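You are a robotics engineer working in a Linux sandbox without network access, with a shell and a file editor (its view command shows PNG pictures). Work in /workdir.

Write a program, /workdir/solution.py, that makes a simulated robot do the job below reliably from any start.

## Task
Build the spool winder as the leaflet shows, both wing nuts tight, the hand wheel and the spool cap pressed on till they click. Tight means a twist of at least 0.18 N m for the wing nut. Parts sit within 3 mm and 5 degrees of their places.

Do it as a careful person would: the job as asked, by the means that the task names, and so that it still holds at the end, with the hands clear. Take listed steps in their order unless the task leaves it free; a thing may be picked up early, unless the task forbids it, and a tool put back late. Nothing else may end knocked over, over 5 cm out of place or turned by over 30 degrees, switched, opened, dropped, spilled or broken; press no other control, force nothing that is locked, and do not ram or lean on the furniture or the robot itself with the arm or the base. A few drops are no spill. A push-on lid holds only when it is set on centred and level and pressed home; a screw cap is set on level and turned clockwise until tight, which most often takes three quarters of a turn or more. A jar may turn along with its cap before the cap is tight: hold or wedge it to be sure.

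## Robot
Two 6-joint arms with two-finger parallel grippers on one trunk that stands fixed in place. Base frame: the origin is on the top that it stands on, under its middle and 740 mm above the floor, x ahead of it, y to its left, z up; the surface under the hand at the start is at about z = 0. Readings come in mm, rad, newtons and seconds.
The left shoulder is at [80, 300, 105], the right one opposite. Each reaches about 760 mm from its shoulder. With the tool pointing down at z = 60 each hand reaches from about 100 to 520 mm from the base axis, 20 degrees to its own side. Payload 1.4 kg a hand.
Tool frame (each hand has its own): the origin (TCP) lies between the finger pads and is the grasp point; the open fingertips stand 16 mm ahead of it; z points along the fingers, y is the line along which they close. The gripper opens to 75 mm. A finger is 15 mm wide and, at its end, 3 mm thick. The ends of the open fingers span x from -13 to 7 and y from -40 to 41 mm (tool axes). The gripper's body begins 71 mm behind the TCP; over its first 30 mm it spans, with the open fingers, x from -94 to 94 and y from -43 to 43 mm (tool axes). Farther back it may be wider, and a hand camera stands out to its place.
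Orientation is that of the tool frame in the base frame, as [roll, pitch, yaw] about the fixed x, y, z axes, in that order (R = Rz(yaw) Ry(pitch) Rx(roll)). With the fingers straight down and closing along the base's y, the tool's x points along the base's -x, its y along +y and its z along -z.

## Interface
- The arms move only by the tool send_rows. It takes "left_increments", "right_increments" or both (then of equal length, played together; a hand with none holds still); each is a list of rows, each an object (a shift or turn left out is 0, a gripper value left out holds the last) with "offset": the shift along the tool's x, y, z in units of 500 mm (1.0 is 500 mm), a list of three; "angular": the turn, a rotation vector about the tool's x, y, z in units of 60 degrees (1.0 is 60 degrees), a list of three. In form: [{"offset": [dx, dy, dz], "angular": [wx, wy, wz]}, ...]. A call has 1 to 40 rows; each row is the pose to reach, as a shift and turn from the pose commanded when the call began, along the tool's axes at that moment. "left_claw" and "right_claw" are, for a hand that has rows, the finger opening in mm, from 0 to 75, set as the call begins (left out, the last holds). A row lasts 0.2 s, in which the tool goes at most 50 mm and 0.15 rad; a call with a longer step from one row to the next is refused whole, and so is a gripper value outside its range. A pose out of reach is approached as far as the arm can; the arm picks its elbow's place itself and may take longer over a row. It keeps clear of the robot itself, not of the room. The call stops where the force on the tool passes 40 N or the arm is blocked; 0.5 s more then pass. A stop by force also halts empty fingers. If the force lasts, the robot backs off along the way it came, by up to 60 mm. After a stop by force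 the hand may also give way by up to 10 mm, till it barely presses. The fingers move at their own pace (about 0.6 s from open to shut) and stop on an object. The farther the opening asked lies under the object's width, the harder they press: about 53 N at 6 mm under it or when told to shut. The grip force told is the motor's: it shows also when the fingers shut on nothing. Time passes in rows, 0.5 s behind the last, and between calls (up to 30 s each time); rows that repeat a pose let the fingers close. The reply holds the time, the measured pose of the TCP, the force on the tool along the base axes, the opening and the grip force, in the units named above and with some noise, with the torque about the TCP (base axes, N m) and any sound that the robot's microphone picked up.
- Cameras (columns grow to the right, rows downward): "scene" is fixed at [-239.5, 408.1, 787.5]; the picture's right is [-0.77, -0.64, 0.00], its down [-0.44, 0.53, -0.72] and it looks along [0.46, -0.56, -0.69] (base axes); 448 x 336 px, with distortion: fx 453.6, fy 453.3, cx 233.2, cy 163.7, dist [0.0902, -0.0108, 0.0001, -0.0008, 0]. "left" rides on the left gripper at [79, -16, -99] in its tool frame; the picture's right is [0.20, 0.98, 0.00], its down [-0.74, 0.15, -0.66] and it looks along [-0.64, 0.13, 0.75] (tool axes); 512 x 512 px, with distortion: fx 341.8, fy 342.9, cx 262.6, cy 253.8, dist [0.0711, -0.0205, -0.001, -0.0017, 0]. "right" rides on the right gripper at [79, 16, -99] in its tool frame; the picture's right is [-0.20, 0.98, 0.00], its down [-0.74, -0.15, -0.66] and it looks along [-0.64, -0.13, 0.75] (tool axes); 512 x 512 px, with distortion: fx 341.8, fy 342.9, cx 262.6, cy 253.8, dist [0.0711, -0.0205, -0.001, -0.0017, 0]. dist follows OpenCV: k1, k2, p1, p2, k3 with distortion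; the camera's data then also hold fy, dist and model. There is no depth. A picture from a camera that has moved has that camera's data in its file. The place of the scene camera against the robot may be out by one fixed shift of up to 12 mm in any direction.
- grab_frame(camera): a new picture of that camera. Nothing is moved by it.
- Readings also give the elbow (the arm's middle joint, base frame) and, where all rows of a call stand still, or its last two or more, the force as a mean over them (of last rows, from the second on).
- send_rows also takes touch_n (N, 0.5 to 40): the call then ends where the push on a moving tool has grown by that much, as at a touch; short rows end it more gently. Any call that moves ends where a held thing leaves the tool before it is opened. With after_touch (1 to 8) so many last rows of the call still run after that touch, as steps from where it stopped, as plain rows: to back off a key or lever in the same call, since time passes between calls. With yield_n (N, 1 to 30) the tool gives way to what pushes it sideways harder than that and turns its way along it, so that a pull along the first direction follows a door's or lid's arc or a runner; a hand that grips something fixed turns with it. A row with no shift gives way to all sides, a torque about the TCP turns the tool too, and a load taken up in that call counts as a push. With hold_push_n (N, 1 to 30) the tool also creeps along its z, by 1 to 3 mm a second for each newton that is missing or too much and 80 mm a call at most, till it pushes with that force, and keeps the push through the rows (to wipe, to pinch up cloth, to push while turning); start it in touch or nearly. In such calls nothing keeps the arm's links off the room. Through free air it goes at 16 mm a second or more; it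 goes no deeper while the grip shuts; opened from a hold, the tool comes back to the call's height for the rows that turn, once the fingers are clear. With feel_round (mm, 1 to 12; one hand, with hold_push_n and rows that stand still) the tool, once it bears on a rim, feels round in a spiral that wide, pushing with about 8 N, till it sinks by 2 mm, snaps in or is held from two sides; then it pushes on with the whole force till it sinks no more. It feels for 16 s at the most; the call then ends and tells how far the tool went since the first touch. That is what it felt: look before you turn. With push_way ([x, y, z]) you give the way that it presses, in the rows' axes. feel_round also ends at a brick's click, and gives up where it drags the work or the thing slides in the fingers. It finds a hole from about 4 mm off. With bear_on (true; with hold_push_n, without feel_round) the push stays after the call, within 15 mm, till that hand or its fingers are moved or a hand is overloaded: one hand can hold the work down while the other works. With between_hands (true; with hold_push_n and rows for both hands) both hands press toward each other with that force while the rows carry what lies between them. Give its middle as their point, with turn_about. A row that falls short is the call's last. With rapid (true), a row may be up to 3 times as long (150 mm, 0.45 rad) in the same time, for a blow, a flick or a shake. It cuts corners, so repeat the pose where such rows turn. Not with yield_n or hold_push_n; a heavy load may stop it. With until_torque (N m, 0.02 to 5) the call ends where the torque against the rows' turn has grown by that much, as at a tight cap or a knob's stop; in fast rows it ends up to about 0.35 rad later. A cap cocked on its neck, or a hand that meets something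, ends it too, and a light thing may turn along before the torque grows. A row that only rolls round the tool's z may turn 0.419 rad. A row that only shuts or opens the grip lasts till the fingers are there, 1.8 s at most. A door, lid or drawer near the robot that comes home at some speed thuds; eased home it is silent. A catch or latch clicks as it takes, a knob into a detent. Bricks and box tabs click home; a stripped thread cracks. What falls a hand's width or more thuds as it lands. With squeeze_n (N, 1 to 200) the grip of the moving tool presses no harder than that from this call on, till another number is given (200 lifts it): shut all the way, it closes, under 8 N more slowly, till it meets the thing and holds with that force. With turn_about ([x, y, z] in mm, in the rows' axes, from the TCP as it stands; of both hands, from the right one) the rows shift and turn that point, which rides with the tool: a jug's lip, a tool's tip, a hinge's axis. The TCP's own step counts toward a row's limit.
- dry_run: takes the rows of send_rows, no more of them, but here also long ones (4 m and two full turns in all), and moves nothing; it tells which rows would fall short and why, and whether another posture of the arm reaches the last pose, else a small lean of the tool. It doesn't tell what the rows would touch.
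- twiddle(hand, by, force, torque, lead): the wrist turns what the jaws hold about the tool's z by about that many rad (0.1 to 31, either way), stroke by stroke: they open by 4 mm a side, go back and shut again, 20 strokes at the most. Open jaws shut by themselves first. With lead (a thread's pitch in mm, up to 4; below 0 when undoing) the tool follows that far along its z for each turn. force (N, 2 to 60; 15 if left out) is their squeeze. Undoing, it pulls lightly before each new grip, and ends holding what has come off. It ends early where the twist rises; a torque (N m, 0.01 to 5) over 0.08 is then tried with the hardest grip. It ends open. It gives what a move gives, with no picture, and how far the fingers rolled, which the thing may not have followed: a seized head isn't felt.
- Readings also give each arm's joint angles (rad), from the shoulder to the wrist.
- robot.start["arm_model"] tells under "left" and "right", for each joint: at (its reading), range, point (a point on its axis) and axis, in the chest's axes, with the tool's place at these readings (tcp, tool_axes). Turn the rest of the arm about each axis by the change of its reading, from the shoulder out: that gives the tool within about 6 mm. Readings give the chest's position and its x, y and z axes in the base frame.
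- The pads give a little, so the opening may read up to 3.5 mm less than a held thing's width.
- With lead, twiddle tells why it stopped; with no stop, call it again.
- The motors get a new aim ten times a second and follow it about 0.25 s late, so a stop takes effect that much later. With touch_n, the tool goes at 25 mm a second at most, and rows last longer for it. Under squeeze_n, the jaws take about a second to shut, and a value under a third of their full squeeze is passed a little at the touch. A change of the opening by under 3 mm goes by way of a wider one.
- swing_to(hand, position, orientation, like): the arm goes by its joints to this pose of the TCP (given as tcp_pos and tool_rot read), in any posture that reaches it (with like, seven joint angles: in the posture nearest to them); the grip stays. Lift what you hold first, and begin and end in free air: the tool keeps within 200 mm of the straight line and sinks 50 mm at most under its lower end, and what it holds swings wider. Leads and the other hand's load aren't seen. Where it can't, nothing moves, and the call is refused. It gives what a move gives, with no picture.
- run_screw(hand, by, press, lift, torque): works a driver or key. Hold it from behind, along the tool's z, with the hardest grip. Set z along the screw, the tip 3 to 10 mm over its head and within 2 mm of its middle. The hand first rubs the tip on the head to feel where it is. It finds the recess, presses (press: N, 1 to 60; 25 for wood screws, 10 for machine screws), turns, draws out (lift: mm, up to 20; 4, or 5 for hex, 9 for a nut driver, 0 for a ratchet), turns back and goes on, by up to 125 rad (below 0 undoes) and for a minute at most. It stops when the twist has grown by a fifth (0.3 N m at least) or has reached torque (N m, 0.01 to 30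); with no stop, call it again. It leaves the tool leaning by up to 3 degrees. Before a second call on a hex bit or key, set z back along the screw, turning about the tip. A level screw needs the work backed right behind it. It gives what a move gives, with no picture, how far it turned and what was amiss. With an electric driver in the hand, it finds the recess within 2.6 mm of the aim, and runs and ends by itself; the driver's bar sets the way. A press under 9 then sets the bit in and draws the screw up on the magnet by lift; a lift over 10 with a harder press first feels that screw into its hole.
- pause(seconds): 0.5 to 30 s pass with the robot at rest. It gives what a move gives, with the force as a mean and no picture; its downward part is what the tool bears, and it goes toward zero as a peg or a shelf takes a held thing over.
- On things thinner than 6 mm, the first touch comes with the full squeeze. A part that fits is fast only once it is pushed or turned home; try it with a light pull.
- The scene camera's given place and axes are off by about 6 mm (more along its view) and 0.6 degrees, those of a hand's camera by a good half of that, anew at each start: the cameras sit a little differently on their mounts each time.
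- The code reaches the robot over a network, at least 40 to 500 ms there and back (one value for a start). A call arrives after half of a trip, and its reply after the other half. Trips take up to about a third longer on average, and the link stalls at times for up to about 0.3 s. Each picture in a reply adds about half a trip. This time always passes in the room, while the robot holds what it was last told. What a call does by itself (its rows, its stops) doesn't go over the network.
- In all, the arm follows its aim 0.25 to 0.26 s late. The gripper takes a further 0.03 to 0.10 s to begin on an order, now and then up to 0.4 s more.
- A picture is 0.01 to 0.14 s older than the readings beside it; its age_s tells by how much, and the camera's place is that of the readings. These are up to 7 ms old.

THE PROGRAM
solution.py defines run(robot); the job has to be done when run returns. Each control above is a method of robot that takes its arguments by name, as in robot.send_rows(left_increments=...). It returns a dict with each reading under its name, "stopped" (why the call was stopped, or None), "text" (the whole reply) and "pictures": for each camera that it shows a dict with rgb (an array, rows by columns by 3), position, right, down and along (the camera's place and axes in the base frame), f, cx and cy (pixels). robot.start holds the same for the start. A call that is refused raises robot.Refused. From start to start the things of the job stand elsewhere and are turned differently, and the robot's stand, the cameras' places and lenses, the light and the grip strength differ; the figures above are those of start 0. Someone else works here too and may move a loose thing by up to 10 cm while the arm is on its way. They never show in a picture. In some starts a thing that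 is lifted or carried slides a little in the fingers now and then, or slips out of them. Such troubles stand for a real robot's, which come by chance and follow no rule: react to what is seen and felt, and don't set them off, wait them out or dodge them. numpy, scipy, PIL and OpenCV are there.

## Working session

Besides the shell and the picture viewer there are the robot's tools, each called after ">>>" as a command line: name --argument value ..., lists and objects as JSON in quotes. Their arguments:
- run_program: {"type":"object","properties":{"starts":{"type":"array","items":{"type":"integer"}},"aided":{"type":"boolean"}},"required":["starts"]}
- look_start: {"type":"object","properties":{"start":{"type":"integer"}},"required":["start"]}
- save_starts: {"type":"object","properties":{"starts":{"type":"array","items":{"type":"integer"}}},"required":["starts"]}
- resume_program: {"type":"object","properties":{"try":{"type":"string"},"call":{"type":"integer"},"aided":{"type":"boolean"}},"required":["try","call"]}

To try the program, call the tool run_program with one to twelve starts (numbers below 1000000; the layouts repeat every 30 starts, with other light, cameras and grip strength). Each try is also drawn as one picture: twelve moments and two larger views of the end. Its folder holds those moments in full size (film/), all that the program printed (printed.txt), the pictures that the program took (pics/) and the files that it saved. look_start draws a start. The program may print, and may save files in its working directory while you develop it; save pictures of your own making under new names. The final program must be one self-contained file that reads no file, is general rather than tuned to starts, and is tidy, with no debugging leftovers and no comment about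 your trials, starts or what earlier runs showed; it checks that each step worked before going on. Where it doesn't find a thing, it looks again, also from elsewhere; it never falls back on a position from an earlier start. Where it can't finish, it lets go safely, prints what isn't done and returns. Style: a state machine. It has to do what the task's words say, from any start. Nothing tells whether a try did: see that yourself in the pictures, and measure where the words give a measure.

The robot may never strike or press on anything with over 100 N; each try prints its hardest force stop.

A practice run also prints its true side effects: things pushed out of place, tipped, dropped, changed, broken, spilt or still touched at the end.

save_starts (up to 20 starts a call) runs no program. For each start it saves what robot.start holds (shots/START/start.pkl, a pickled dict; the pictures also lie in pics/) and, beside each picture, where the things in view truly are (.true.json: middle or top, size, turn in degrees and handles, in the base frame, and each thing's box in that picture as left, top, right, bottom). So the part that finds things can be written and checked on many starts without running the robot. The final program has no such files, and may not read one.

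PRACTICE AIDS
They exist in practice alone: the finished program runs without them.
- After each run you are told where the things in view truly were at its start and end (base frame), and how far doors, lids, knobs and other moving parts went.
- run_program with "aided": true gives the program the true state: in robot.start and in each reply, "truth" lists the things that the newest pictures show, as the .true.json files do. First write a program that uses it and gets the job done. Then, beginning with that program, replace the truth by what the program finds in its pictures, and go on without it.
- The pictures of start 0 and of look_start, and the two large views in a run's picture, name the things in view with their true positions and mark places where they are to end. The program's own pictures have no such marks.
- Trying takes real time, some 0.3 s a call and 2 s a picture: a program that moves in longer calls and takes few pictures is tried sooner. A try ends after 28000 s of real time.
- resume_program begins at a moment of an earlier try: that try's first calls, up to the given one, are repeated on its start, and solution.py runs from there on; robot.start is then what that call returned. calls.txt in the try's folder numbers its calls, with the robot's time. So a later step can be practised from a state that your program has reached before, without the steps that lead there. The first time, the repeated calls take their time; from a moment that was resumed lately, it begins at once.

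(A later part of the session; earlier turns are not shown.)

View /workdir/tmp/a.png

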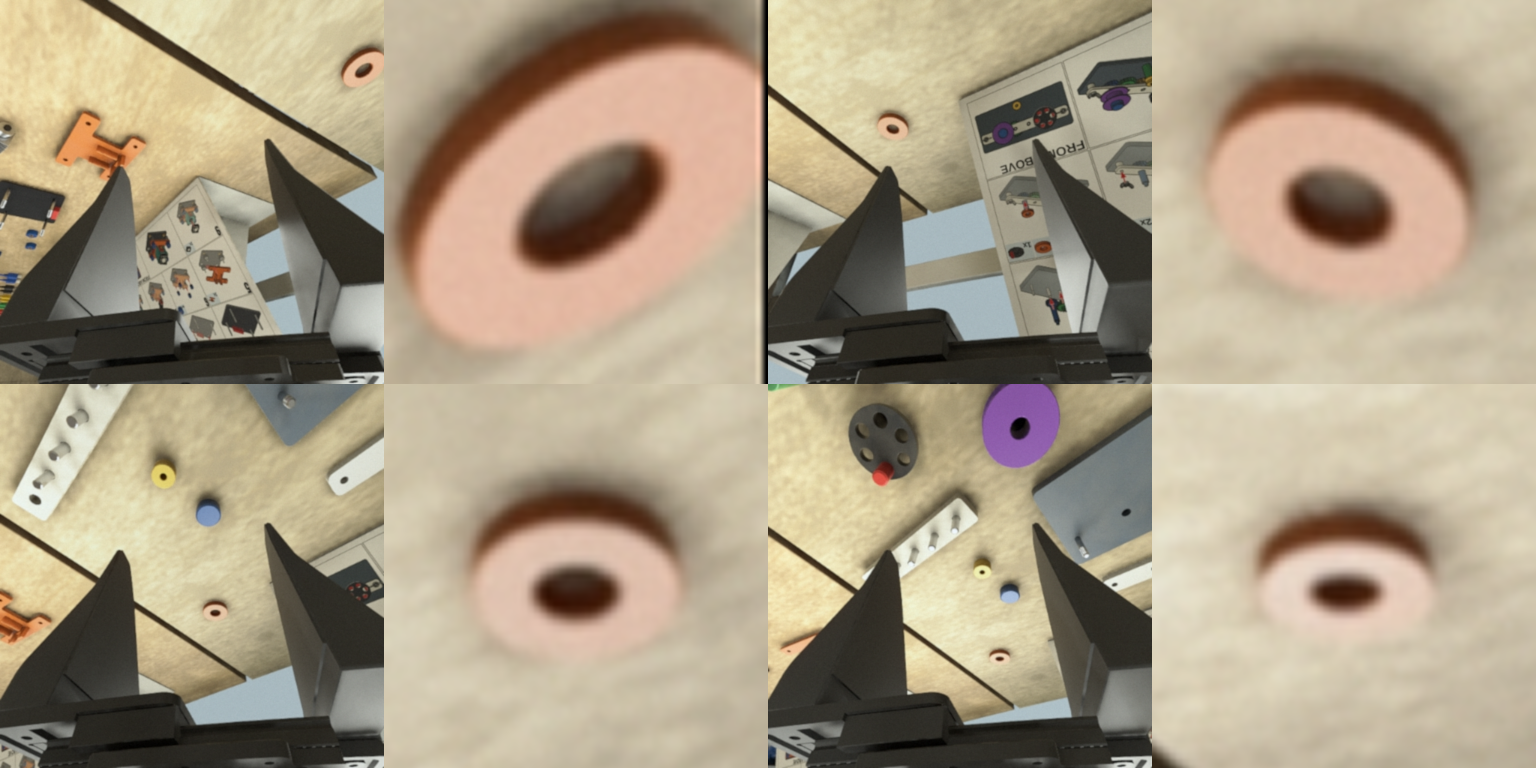

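View /workdir/tmp/b.png

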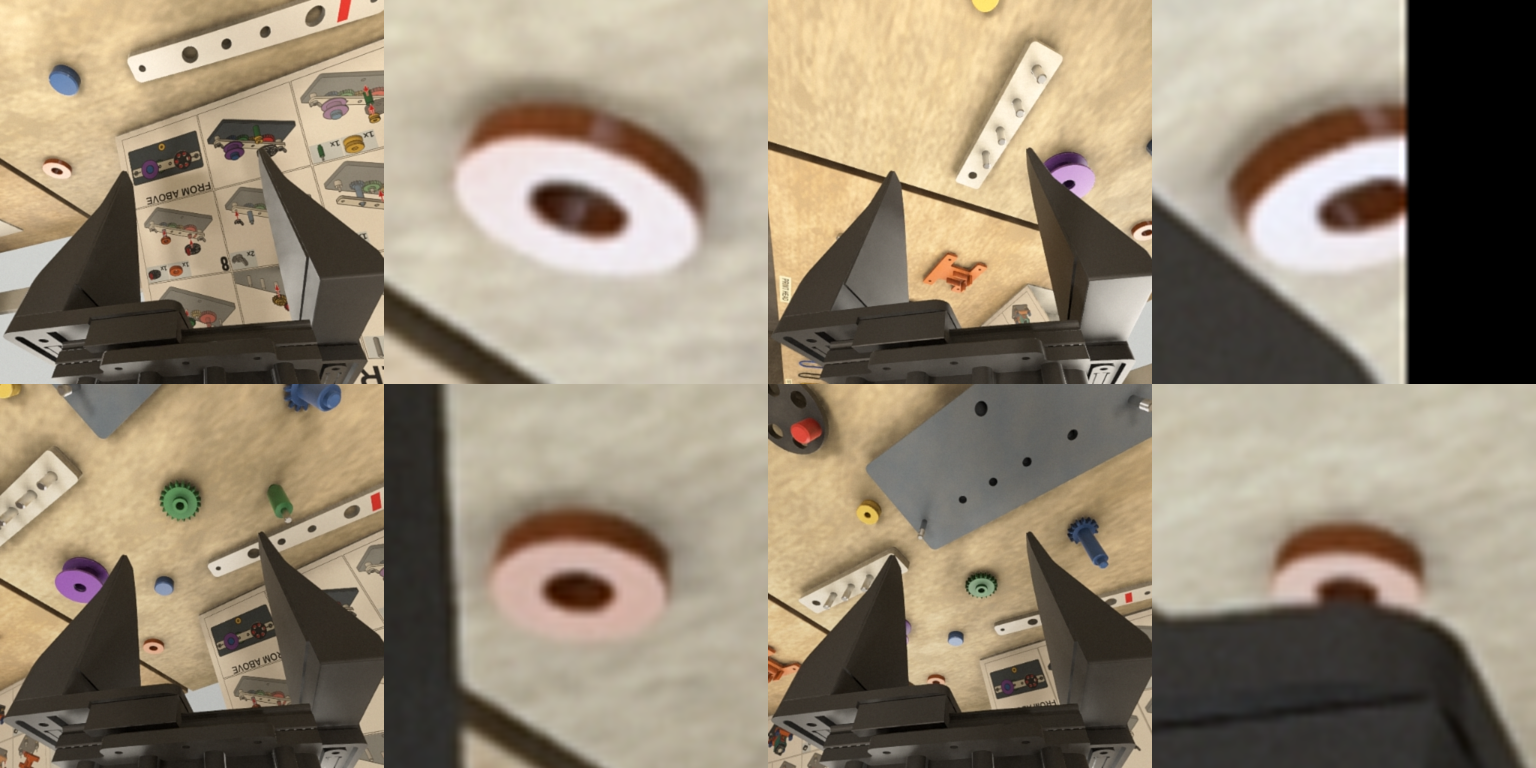

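```bash
cd /workdir; sed -n 260,480p src/h_job.py; grep -n "def find" -B2 -A70 src/f_room.py
```

```text
        self.room = Room(views, bodies + axles_in(holder, views))
        return self.choose

    def search(self):
        """Looks for a thing round the place where it was, and then all over the bench."""
        lost, room, views = self.lost, self.room, [self.arm.look()]
        near = area_round(lost, 130)
        lookouts = [(arm, backward(arm.hand, around(arm.hand, *spot))) for arm, spot in product(self.arms, SURVEY)
                    if not self.holding or (arm is self.arm and spot[0] > 200)]
        nearest = best_lookouts([arm.model.camera(q) for arm, q in lookouts], ground_grid(near)[::8, ::8])
        for chosen, area in ((nearest, near), (sorted(set(range(len(lookouts))) - set(nearest)), BENCH_AREA)):
            for arm, q in (lookouts[i] for i in chosen):
                with suppress(NoWay):
                    self.change_to(arm)
                    self.travel(arm.model.tool(q), None if self.holding else FULLY_OPEN)
                    views.append(arm.look())
                    keep(views[-1], 'search')  # DEV
            for found in room.find(lost, views, area, self.doubted[-3:-1], self.handled, 0.12 * (area is near)):
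                trace('found', lost.kind.name, found.place, 'lean', found.lean, 'moved', found.place - lost.place)  # DEV
                room.put(lost, found.frame)
                room.account_for(lost)
                self.lost = None
                return self.recover
        self.doubted = []
        self.effort += PATIENCE / 4
        raise Setback(f"the {lost.kind.name} is nowhere to be seen")

    def choose(self):
        """Picks the part, arm and grasp for the next step."""
        if not self.todo:
            return self.finish
        step = self.step
        if not step.turns:
            return self.read_square
        parts = [body for body in self.room.bodies if body.kind is step.kind]
        fallen = [body for body in parts if body.lean]
        planners = [Planner(self.room, self.arms, body, self.failed) for body in fallen or parts]
        if not planners:
            self.lost = Body(step.kind, self.base.frame)
            return self.search
        ways, self.spot = self.ways_to_seat(), None
        move = cheapest(planner.direct(planner.part.frame, planner.hold, ways) for planner in planners if not fallen)
        detour = cheapest(planner.detour(ways) for planner in planners if move.cost > DETOUR + 1)
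        if detour.cost < move.cost:
            move, self.spot = detour, detour.way[-1]
        if not move.arm:
            self.mistrust(planners[0].part)
            raise Setback(f"there is no way to take the {step.kind.name} to its seat")
        self.change_to(move.arm)
        self.part, self.hold, self.grasp = move.part, move.hold, move.grasp
        self.part.frame, self.turn = move.start, yaw_of(inverse(self.base.frame) @ move.way[0])
        trace('==', step.kind.name, move.arm.hand, self.part.place, 'lean', self.part.lean, 'cost', round(move.cost, 1), 'tilt', *(round(np.degrees(np.arcsin(-(f @ self.grasp)[2, 0]))) for f in (self.part.frame, move.way[0])), 'turn', round(self.turn / DEG), '' if self.spot is None else f'FERRY {self.spot[:2, 3]}')  # DEV
        return self.approach

    def read_square(self):
        """Looks how the square end of the crank is turned, since the hand wheel has to match it."""
        step = self.step
        move = Planner(self.room, self.arms, Body(CAP, self.base.frame @ step.frame(0))).viewing()
        if not move.arm:
            raise Setback("there is no way to look at the crank")
        self.change_to(move.arm)
        self.travel(move.way[0] @ move.grasp, FULLY_OPEN)
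        view = self.arm.look()
        self.see_base(view)
        turn = square_turn(view, self.base.frame @ step.frame(0, step.mouth))
        trace('square', round(turn / DEG, 1)); keep(view, 'square', Body(CRANK, self.base.frame @ step.frame(turn, PLATE)))  # DEV
        self.todo[0] = replace(step, turns=tuple(turn + np.arange(4) * np.pi / 2))
        return self.choose

    # ------------------------------------------------------------ fetching

    def approach(self):
        """Goes over the part and looks where exactly it is."""
        part, room, before = self.part, self.room, self.part.frame
        above = shift(*self.hold.above(part.kind, before @ self.grasp)) @ before @ self.grasp
        self.travel(above, self.hold.wide)
        self.failed.append(above)
        view = self.arm.look()
        for body in [other for other in room.bodies if part in room.carried_by(other)] + [part]:
            self.see_on_bench(view, body)
        change = inverse(before) @ part.frame
        if norm(change[:3, 3]) < (7 if part.lean else 4) and norm(rotvec(change)) < 15 * DEG:
            return self.pick
        self.failed.pop()
        return self.choose

    def pick(self):
        """Takes the part, which the fingers centre; if a further try at that fails, it is looked for anew."""
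        arm, part, target = self.arm, self.part, self.part.frame @ self.grasp
        if self.handled:
            self.mistrust(part)
        self.handled = True
        arm.go(target, 12)
        off = arm.tool[:3, 3] - target[:3, 3]
        if off[2] > 3.5 or norm(off) > 7:
            raise Setback("the fingers came down on something")
        self.take_hold()
        trace('closed', arm.opening, 'off', off)  # DEV
        self.grasp = centred(self.grasp, apply(inverse(arm.tool), part.place))
        self.origin, self.lost, self.doubted, arm.clicked = part.frame, None, [], False
        self.room.bodies.remove(part)
        arm.lift(16, 5)
        return self.carry

    def carry(self):
        self.check_grip()
        self.travel(self.over_seat(self.step.mouth + HOVER) if self.spot is None
                    else shift(z=HOVER) @ self.spot @ self.grasp)
        self.check_grip()
        return self.align if self.spot is None else self.set_down

    def set_down(self):
        """Puts the part on the bench, from where it can be taken with a better grasp."""
        self.arm.go(shift(z=-0.7) @ self.spot @ self.grasp, 5)
        trace('set down', (self.arm.tool @ inverse(self.grasp))[:3, 3] - self.spot[:3, 3], self.arm.reply[self.arm.hand + '_force'])  # DEV
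        self.room.put(self.part, self.spot)
        self.lost, self.misses = self.part if self.spot[2, 2] < 0.999 else None, 0
        self.let_go()
        return self.search if self.lost else self.choose

    # ------------------------------------------------------------ fitting

    def align(self):
        """Brings the part just over the mouth of its seat, with both in the picture."""
        arm, part = self.arm, self.part
        view = arm.look()
        self.see_in_hand(view)
        self.see_base(view, part)
        # After repeated misses the aim wanders round the place that the pictures give.
        aside = rz(2.4 * self.misses) @ (0.6 * np.sqrt(max(self.misses - 1, 0)), 0, 0)
        _, _, rates = self.landing()
        arm.go(shift(*aside + rates[:, 1] * GAP / rates[2, 1]) @ self.over_seat(self.step.mouth), 6)
        lag = np.zeros(6)
        for attempt in range(6):
            self.check_grip()
            self.see_base(arm.look(), part)
            miss, _, rates = self.landing()
            trace('   miss', miss, 'gap', round(_, 2))  # DEV
            if norm(miss - aside) < 0.5 + 0.08 * attempt:
                break
            lag += arm.aim - arm.q
            q = np.where(WRIST, arm.q + lag / (attempt + 1.7), arm.aim)
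            q[3:5] -= np.linalg.solve(rates[:2, 3:5], (miss - aside)[:2])
            arm.play(arm.shake(q, WRIST))
        return self.land

    def land(self):
        """Lowers the part into the mouth by the shoulder alone, so that the other joints stay stuck."""
        arm = self.arm
        _, gap, rates = self.landing()
        landed = arm.aim.copy()
        landed[1] = arm.q[1] + FRICTION_LAG[1] - (gap + 4) / rates[2, 1]
        arm.play(np.linspace(arm.aim, landed, 8)[2:])
        trace('landed', round(self.height() - self.step.mouth, 2), arm.reply[arm.hand + '_force'])  # DEV
        self.check_grip()
        return self.start_thread if self.step.kind is NUT else self.work_down

    def work_down(self):
        """Works the part down to its seat; where it hangs, it is lifted and turned a little."""
        arm, step = self.arm, self.step
        for nudge in (1, -2, 1.5, 0):
            self.sink()
            if arm.clicked and step.clicks or self.height() < (step.mouth - 3 if step.clicks else step.z + SEATED):
                return self.press
            if not nudge or (self.height() > step.mouth - 2 and step.kind is not WHEEL):
                break
            level = self.height() + 3
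            self.turn += nudge * step.nudge
            trace('   nudge', nudge)  # DEV
            arm.play(arm.line(shift(z=3) @ arm.tool))
            arm.go(self.over_seat(level))
        view = arm.look()
        self.check_grip()
        self.see_base(view, self.part)
        self.misses += 1
        if self.height() > step.mouth - 2:
            self.see_in_hand(view, step.mouth)
        elif self.see_on_seat(view, step.z, PROUD)[0] < step.z + SEATED:
            return self.press
        elif self.misses % 2 == 0 and self.height() < min(step.mouth - 4, step.z + PROUD - 1):
            return self.press
        raise Setback(f"the {step.kind.name} does not go down")

    def press(self):
        """Pushes the part home: lightly, or harder and harder till it clicks."""
        arm, step = self.arm, self.step
        self.pending = self.revisit
        for force in (8, 12, 16, 20, 24) if step.clicks else (4,):
            arm.play(arm.shake(arm.bearing_down(arm.joints(self.over_seat(self.height())), force), 0.7, 5))
            trace('   pressed', force, self.on_base()[:3, 3] - step.frame(0)[:3, 3], arm.reply[arm.hand + '_force'], arm.clicked)  # DEV
            if arm.clicked:
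                break
        self.ease_off(force)
        return self.release

    def release(self):
        self.turn = yaw_of(self.on_base())
        self.let_go()
        return self.verify

    def revisit(self):
        self.travel(self.over_seat(self.step.z + 35 + 12 * self.unseen), self.hold.wide)
        return self.verify

    def verify(self):
        """Ticks the step off if the part is clearly seen on its seat; else takes hold of it again."""
        step = self.step
        self.level, share = self.find_on_seat(step.z, PROUD)
        proud = self.level > step.z + (1.0 if step.clicks and not self.arm.clicked else SEEN_SEATED)
        trace('VERIFY', step.kind.name, round(self.level - step.z, 2))  # DEV
        if proud or share < self.proof:
            if step.kind is NUT:
                return self.straddle
            self.arm.set_fingers(self.hold.loose)
            self.arm.go(self.over_seat(self.level), 10)
            self.take_hold()
            self.pending = None
            return self.work_down
        if step.clicks:
            print(f"The {step.kind.name} " + ("has clicked." if self.arm.clicked else "is home; no click was heard."))
        self.base.kind = joined(self.base.kind, step.kind, step.frame(self.turn))
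85-        self.heights[under] = self.foreign[under] = 0
86-
87:    def find(self, lost, views, area, doubted, handled, doubt):
88-        """Where pictures of an area show a lost body, as a list; finds are marked down by `doubt`."""
89-        others = self.others(lost, *self.carried_by(lost))
90-        decks = [body for body in others if body.kind.deck and lost.kind in FALLS]
91-        if lost.kind is AXLE:
92-            for axle in axles_left_in(next(body for body in decks if body.kind is HOLDER), views):
93-                if all(norm(body.place - axle.place) > 3 for body in others + doubted):
94-                    return [axle]
95-
96-        def likely(find):
97-            """It is likelier near by, apart from other things, and upright unless it was handled."""
98-            odds = -doubt - 0.2 * ramp(min(body.distance(find.core).min() for body in others), 4, 1)
99-            odds -= (0.02 if lost.kind is AXLE else 0.07 if handled else 0.2) * (find.lean > 0)
100-            if find.floor:
101-                under = find.middle * (1, 1, 0) + (find.floor - 3.9) * UP
102-                deck = min(decks, key=lambda body: body.distance(under))
103-                lettered = deck.kind.colour == BASE.colour and LETTERING.outside(apply(inverse(deck.frame), under)) < 3
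104-                beside = deck.distance(under) > (-3 if find.lean else -1) or deck.kind.deck != find.floor
105-                return odds - beside - 0.2 * (lettered and find.middle[2] < PLATE + 10)
106-            odds += close_to(lost.place)(find) - 0.1 * ramp(norm(find.middle - lost.place), 150, 400)
107-            return odds + (lost in self.bodies) * (-0.3 if read_map(self.foreign, find.middle[None])[0] else 0.1)
108-
109-        alike = [body for body in others if body.kind.colour not in PAINTS.keys() - {lost.kind.colour}]
110-        floors = [(0.0, area)] + [(body.kind.deck, area_round(body, 0)) for body in decks]
111-        return take_stock(views, [lost.kind], alike + ROBOT_PARTS + doubted, likely, floors, leans_of(lost.kind))
112-
113-    def free_spots(self, part, lean):
114-        """For each place on the bare bench, the frames in which a part could be put down there at a lean."""
115-        grid = ground_grid(BENCH_AREA) + UP
116-        free = self.open_bench & (np.min([body.distance(grid) for body in self.others(part) + ROBOT_PARTS], 0) > 20)
117-        for x, y in product(range(150, 460, 50), range(-550, 310, 50)):
118-            frames = [upright(x, y, 0, turn) @ lying(part.kind, lean) for turn in ANY_TURN]
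119-            cells = [((apply(frame, part.kind.skin)[:, :2] - BENCH_AREA[0]) / CELL).astype(int) for frame in frames]
120-            frames = [frame for frame, under in zip(frames, cells) if free[tuple(under.T)].all()]
121-            if frames:
122-                yield frames
123-
124-    def lofts(self, arm, tool, opening, load):
125-        """Poses above the given one from which the arm can travel, the most straight above it first."""
126-        points = np.vstack([*hand_points(round(opening)), load])
127-        out, own = (tool[:3, 3] - ROOT[arm.hand]) * (1, 1, 0), arm.own_clearance(arm.joints(tool), opening)
128-        ways = sorted(product((0, 15, 30, 60, 100, 150), (0, 5, 10, 15, 22, 30, 40, -20, -40), (0, 40, 80)),
129-                      key=lambda way: way[0] + 0.7 * abs(way[1]) + way[2])
130-        for pull, lean, ahead in ways:
131-            axes = rot(lean * DEG * np.cross(unit(out), UP)) @ tool[:3, :3]
132-            raised = pose(axes, tool[:3, 3] + pull * np.sign(300 - norm(out)) * unit(out) + (ahead, 0, 0))
133-            raised[2, 3] = max(TRAVEL_LEVEL - (points @ axes[2]).min(), tool[2, 3])
134-            if arm.margin(raised) > 0.08 and self.clearance(apply(raised, points)) > 6:
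135-                with suppress(NoWay):
136-                    passed = [arm.own_clearance(q, opening) for q in arm.line(raised, 25, tool, lead=0)]
137-                    if passed[-1] > 12 and min(passed) > min(own - 2, 10):
138-                        yield raised
139-        raise NoWay("there is no room to raise the hand")
140-
141-    def route(self, arm, target, opening, load=np.zeros((0, 3))):
142-        """Joint angles that lead up, across and down to the target; `load` are points of a held part."""
143-        points = np.vstack([*hand_points(round(opening)), load])
144-        start, end = (next(self.lofts(arm, tool, opening, load)) for tool in (arm.tool, target))
145-        for radii, ahead in product(((0, 900), (220, 400), (250, 330), (190, 190)), (-np.inf, 200)):
146-            corners = [arm.joints(start)]
147-            for tool in (start, end):
148-                out = (tool[:3, 3] - ROOT[arm.hand]) * (1, 1, 0)
149-                aside = shift(*(np.clip(norm(out), *radii) - norm(out)) * unit(out)) @ tool
150-                aside[0, 3] = max(aside[0, 3], ahead)
151-                if norm(aside[:3, 3] - tool[:3, 3]) > 1 and arm.margin(aside) > 0.05:
152-                    corners.append(arm.joints(aside))
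153-            corners.append(arm.joints(end))
154-            passed = [q for a, b in zip(corners, corners[1:])
155-                      for q in np.linspace(a, b, int(8 * np.abs(b - a).max()) + 1)]
156-            if (self.clearance(np.vstack([apply(arm.model.tool(q), points) for q in passed])) > 3
157-                    and min(arm.own_clearance(q, opening) for q in passed) > 10):
```

```bash
cd /workdir; sed -n 1,110p src/f_room.py; grep -n "class View" -A60 src/b_camera.py; ls runs/*/survey.pkl | wc -l; ls runs/*/survey.pkl | cut -d/ -f2 | tr '\n' ' '; ls tmp/*.py | tr '\n' ' '
```

```text
# ---------------------------------------------------------------- keeping clear of things

TRAVEL_LEVEL = 100.0
ROBOT_PARTS = [Body(Kind("mast", "", (disc(55, 0, 38), disc(39, 0, 110), disc(28, 0, 700, x=-10))), np.eye(4)),
               *(Body(Kind("arm foot", "", (disc(38, 0, 75), Solid(42, 108, 0, 0, 5))), shift(*root))
                 for root in ROOT.values())]


def read_map(cells, points):
    return sample(cells, (points[:, 1::-1] - BENCH_AREA[0, ::-1]) / CELL, cv2.INTER_NEAREST)


class Room:
    """What is known to stand on the bench: modelled bodies, and a height map of everything else."""

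    def __init__(self, views, bodies):
        self.bodies, grid = bodies, ground_grid(BENCH_AREA)
        evidence = mosaic(views, "bench", 0.0, BENCH_AREA)
        apart = np.min([solid.outside(apply(inverse(body.frame), grid))
                        for body in bodies + ROBOT_PARTS for solid in body.kind.solids], 0)
        bare = cv2.medianBlur(np.uint8((evidence > 0.05) | (apart < 14)), 7)
        self.open_bench = cv2.erode(bare, np.ones((15, 15), np.uint8)) > 0
        self.foreign = cv2.dilate(np.uint8((cv2.blur(evidence, (3, 3)) < -0.1) & (apart > 14)), np.ones((7, 7)))
        covered = cv2.medianBlur(np.uint8((evidence < -0.6) & (apart > 22)), 7) > 0
        heights = np.zeros(covered.shape, np.float32)
        heights[covered] = self.carve(grid[covered], views)
        # Where the bench is hidden from a line across it up to its far edge, a leaflet leans over it.
        behind = np.cumprod(bare[::-1] == 0, 0)[::-1] * np.maximum.accumulate(covered, 0)
        foot = behind.argmax(0)
        across = np.min([np.abs(foot - np.roll(foot, by)) for by in (-4, 4)], 0) < 3
        heights = np.where(behind, across * np.minimum(2 * CELL * np.cumsum(behind * covered, 0), 270), heights)
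        # The sides of these things are uncertain, so the map has a wide, a middling and a narrow layer.
        layers = (cv2.dilate, 9), (cv2.dilate, 3), (cv2.erode, 5)
        self.heights = np.dstack([change(np.float32(heights), np.ones((1, size), np.uint8)) for change, size in layers])

    @staticmethod
    def carve(cells, views):
        """How high each cell may be built up, since no picture shows the bench through it."""
        heights = np.full(len(cells), 8.0)
        for level in range(8, 72, 8):
            solid = np.flatnonzero(heights == level)
            for view in views:
                pixels = view.project(cells[solid] + level * UP)
                seen = np.flatnonzero(view.sees(pixels))
                solid = np.delete(solid, seen[likeness("bench", tints(view, pixels[seen])) > 0.9])
            heights[solid] += 8
        return heights

    def clearance(self, points, ignore=()):
        """Least distance of points from anything but the bare bench."""
        height = read_map(self.heights, points)
        least = np.where(height > 0, np.maximum(0.5 * (points[:, 2:] - height), (3, 1.2, 0)), 50).min()
        for body in self.bodies + ROBOT_PARTS:
            if body not in ignore and norm(points[:, :2] - body.place[:2]).min() < body.kind.radius + 75:
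                least = min(least, body.distance(points).min())
        return least

    def hand_clearance(self, tools, opening, part):
        """Room left round a hand that deals with a part; the palm is given a wider berth than the fingers."""
        fingers, heels, palm = (np.vstack([apply(tool, points) for tool in tools])
                                for points in hand_points(round(opening)))
        fingers[:, 2] = np.maximum(fingers[:, 2], part.floor + 3)
        return min(self.clearance(np.vstack([fingers, heels - 2 * UP]), [part]), self.clearance(palm, [part]) / 2,
                   heels[:, 2].min() + 1.5, palm[:, 2].min() - 3)

    def others(self, *bodies):
        return [body for body in self.bodies if body not in bodies]

    def carried_by(self, body):
        """The axles that stand in a holder."""
        return [other for other in self.others(body) if body.kind is HOLDER and body.distance(other.place) < -2]

    def put(self, body, frame):
        """Notes a body at a new place, turned as little as its symmetry allows, with all that it carries."""
        if body.kind.period and not body.lean and frame[2, 2] > 0.9:
            turn = yaw_of(frame) - yaw_of(body.frame)
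            frame = frame @ pose(rz(wrap(turn, body.kind.period) - turn))
        for rider in self.carried_by(body):
            rider.frame = frame @ inverse(body.frame) @ rider.frame
        body.frame, self.bodies = frame, self.others(body) + [body]

    def account_for(self, body):
        """Takes a body that has been recognised late out of the maps."""
        under = body.distance(ground_grid(BENCH_AREA)) < 20
        self.heights[under] = self.foreign[under] = 0

    def find(self, lost, views, area, doubted, handled, doubt):
        """Where pictures of an area show a lost body, as a list; finds are marked down by `doubt`."""
        others = self.others(lost, *self.carried_by(lost))
        decks = [body for body in others if body.kind.deck and lost.kind in FALLS]
        if lost.kind is AXLE:
            for axle in axles_left_in(next(body for body in decks if body.kind is HOLDER), views):
                if all(norm(body.place - axle.place) > 3 for body in others + doubted):
                    return [axle]

        def likely(find):
            """It is likelier near by, apart from other things, and upright unless it was handled."""
            odds = -doubt - 0.2 * ramp(min(body.distance(find.core).min() for body in others), 4, 1)
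            odds -= (0.02 if lost.kind is AXLE else 0.07 if handled else 0.2) * (find.lean > 0)
            if find.floor:
                under = find.middle * (1, 1, 0) + (find.floor - 3.9) * UP
                deck = min(decks, key=lambda body: body.distance(under))
                lettered = deck.kind.colour == BASE.colour and LETTERING.outside(apply(inverse(deck.frame), under)) < 3
                beside = deck.distance(under) > (-3 if find.lean else -1) or deck.kind.deck != find.floor
                return odds - beside - 0.2 * (lettered and find.middle[2] < PLATE + 10)
            odds += close_to(lost.place)(find) - 0.1 * ramp(norm(find.middle - lost.place), 150, 400)
            return odds + (lost in self.bodies) * (-0.3 if read_map(self.foreign, find.middle[None])[0] else 0.1)

        alike = [body for body in others if body.kind.colour not in PAINTS.keys() - {lost.kind.colour}]
        floors = [(0.0, area)] + [(body.kind.deck, area_round(body, 0)) for body in decks]
25:class View:
26-    """One picture of a hand camera, with the place it was taken from."""
27-
28-    def __init__(self, picture, hand, q, opening):
29-        self.rgb, self.hand, self.q, self.opening = np.asarray(picture["rgb"], np.uint8), hand, q, opening
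30-        self.focal = np.array([picture["f"], picture.get("fy", picture["f"])])
31-        self.middle = np.array([picture["cx"], picture["cy"]])
32-        self.distortion = np.array(picture.get("dist", np.zeros(5)), float)
33-        self.tool = self.camera = self.clear = self.gain = None
34-
35-    def locate(self, model):
36-        """Takes the camera's place and colour balance from the arm model and masks the fingers."""
37-        self.tool, self.gain = model.tool(self.q), model.gain
38-        self.camera = self.tool @ model.camera_mount
39-        fingers = np.zeros(self.rgb.shape[:2], np.uint8)
40-        for side in (1, -1):
41-            outline = (FINGER_OUTLINE + (0, self.opening / 2, 0)) * (1, side, 1)
42-            cv2.fillPoly(fingers, [self.project(apply(self.tool, outline)).round().astype(np.int32)], 1)
43-        fingers[PALM_ROW:] = fingers[0] = fingers[:, 0] = fingers[:, -1] = 1
44-        self.clear = 1 - cv2.dilate(fingers, np.ones((7, 7), np.uint8))
45-        return self
46-
47-    @property
48-    def eye(self):
49-        return self.camera[:3, 3]
50-
51-    def project(self, points):
52-        local = (np.asarray(points) - self.eye) @ self.camera[:3, :3]
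53-        depth = np.maximum(local[..., 2], 1e-3)
54-        x, y = np.clip(local[..., 0] / depth, -1.3, 1.3), np.clip(local[..., 1] / depth, -1.3, 1.3)
55-        k1, k2, p1, p2 = self.distortion[:4]
56-        r2 = x * x + y * y
57-        scale = 1 + k1 * r2 + k2 * r2 * r2
58-        bent = np.stack([x * scale + 2 * p1 * x * y + p2 * (r2 + 2 * x * x),
59-                         y * scale + p1 * (r2 + 2 * y * y) + 2 * p2 * x * y], -1)
60-        return bent * self.focal + self.middle
61-
62-    def sees(self, pixels):
63-        return sample(self.clear, pixels, cv2.INTER_NEAREST) > 0
64-
65-    def light(self):
66-        """The balanced picture in linear light, in which blur does not shift edges."""
67-        return self.colours() ** 2
68-
69-    def colours(self):
70-        """The picture, balanced so that white is about (1, 1, 1)."""
71-        return self.rgb * self.gain
72-
73-
74-def edge_profiles(image, pixels, normals, reach):
75-    """Contrast along each normal, at every half pixel from just beyond -reach to just beyond reach."""
76-    along = normals[:, None, ::-1] * (1, -1)
77-    scan = pixels[:, None] + np.arange(-reach - 1, reach + 1.01, 0.5)[:, None] * normals[:, None]
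78-    profile = sample(image, np.array([scan - along, scan, scan + along])).mean(0)
79-    return norm((profile[:, 2:] - profile[:, :-2]) / (profile.mean(1, keepdims=True) + 0.03))
80-
81-
82-def find_edges(image, pixels, normals, reach):
83-    """Offset along each normal of the strongest nearby step in the image, and its contrast."""
84-    slope = edge_profiles(image, pixels, normals, reach)
85-    steps = np.arange(-reach, reach + 0.01, 0.5)
79
020_start12 020_start13 020_start14 020_start16 020_start18 020_start19 020_start20 020_start21 020_start22 020_start23 020_start26 020_start28 027_start12 027_start13 027_start15 027_start17 027_start19 027_start20 027_start23 033_start37 033_start44 033_start46 033_start48 033_start51 033_start52 033_start54 033_start55 033_start56 033_start57 033_start58 033_start59 036_start55 036_start56 036_start59 036_start60 036_start61 036_start62 036_start63 036_start65 036_start66 036_start68 036_start69 036_start73 038_start101 038_start103 038_start105 038_start108 038_start111 038_start112 038_start118 038_start90 038_start91 038_start92 038_start94 038_start97 039_start125 039_start126 039_start128 039_start129 039_start130 039_start132 039_start134 039_start136 039_start137 039_start139 039_start140 039_start143 040_start151 040_start153 040_start155 040_start157 040_start158 040_start160 040_start162 040_start164 040_start165 040_start169 040_start172 040_start176 tmp/am.py tmp/b1.py tmp/b2.py tmp/b3.py tmp/b4.py tmp/built.py tmp/c1.py tmp/c2.py tmp/d1.py tmp/d2.py tmp/d3.py tmp/d4.py tmp/d5.py tmp/e.py tmp/e1.py tmp/e2.py tmp/e3.py tmp/e36.py tmp/e37.py tmp/e38.py tmp/e39.py tmp/e4.py tmp/e5.py tmp/e6.py tmp/ed1.py tmp/ed2.py tmp/ed3.py tmp/ed4.py tmp/f1.py tmp/f2.py tmp/f3.py tmp/f4.py tmp/f5.py tmp/g1.py tmp/g2.py tmp/g3.py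 tmp/g4.py tmp/g5.py tmp/g6.py tmp/g7.py tmp/h1.py tmp/h2.py tmp/i1.py tmp/j1.py tmp/j2.py tmp/j3.py tmp/j4.py tmp/k1.py tmp/k10.py tmp/k11.py tmp/k12.py tmp/k13.py tmp/k2.py tmp/k3.py tmp/k4.py tmp/k5.py tmp/k6.py tmp/k7.py tmp/k8.py tmp/k9.py tmp/l25.py tmp/lay.py tmp/m1.py tmp/m2.py tmp/m3.py tmp/m4.py tmp/mos.py tmp/n1.py tmp/n10.py tmp/n2.py tmp/n3.py tmp/n4.py tmp/n5.py tmp/n6.py tmp/n7.py tmp/n8.py tmp/n9.py tmp/p1.py tmp/p2.py tmp/p3.py tmp/p4.py tmp/p5.py tmp/q1.py tmp/q10.py tmp/q11.py tmp/q2.py tmp/q3.py tmp/q4.py tmp/q5.py tmp/q6.py tmp/q7.py tmp/q8.py tmp/q9.py tmp/r1.py tmp/sl.py tmp/sol_037.py tmp/sol_040.py tmp/sol_041.py tmp/st.py tmp/t1.py tmp/t2.py tmp/t3.py tmp/u1.py tmp/u2.py tmp/u3.py tmp/u4.py tmp/v1.py tmp/v2.py tmp/v3.py tmp/v4.py tmp/v5.py tmp/w1.py tmp/w2.py tmp/w3.py tmp/w4.py tmp/w5.py tmp/w6.py tmp/w7.py tmp/w8.py tmp/w9.py tmp/ws.py tmp/x1.py tmp/y1.py tmp/y2.py tmp/y3.py tmp/y4.py tmp/y5.py tmp/y6.py tmp/z1.py tmp/z2.py tmp/z3.py tmp/z4.py tmp/z5.py tmp/z6.py tmp/z7.py tmp/z8.py tmp/z9.py 
```

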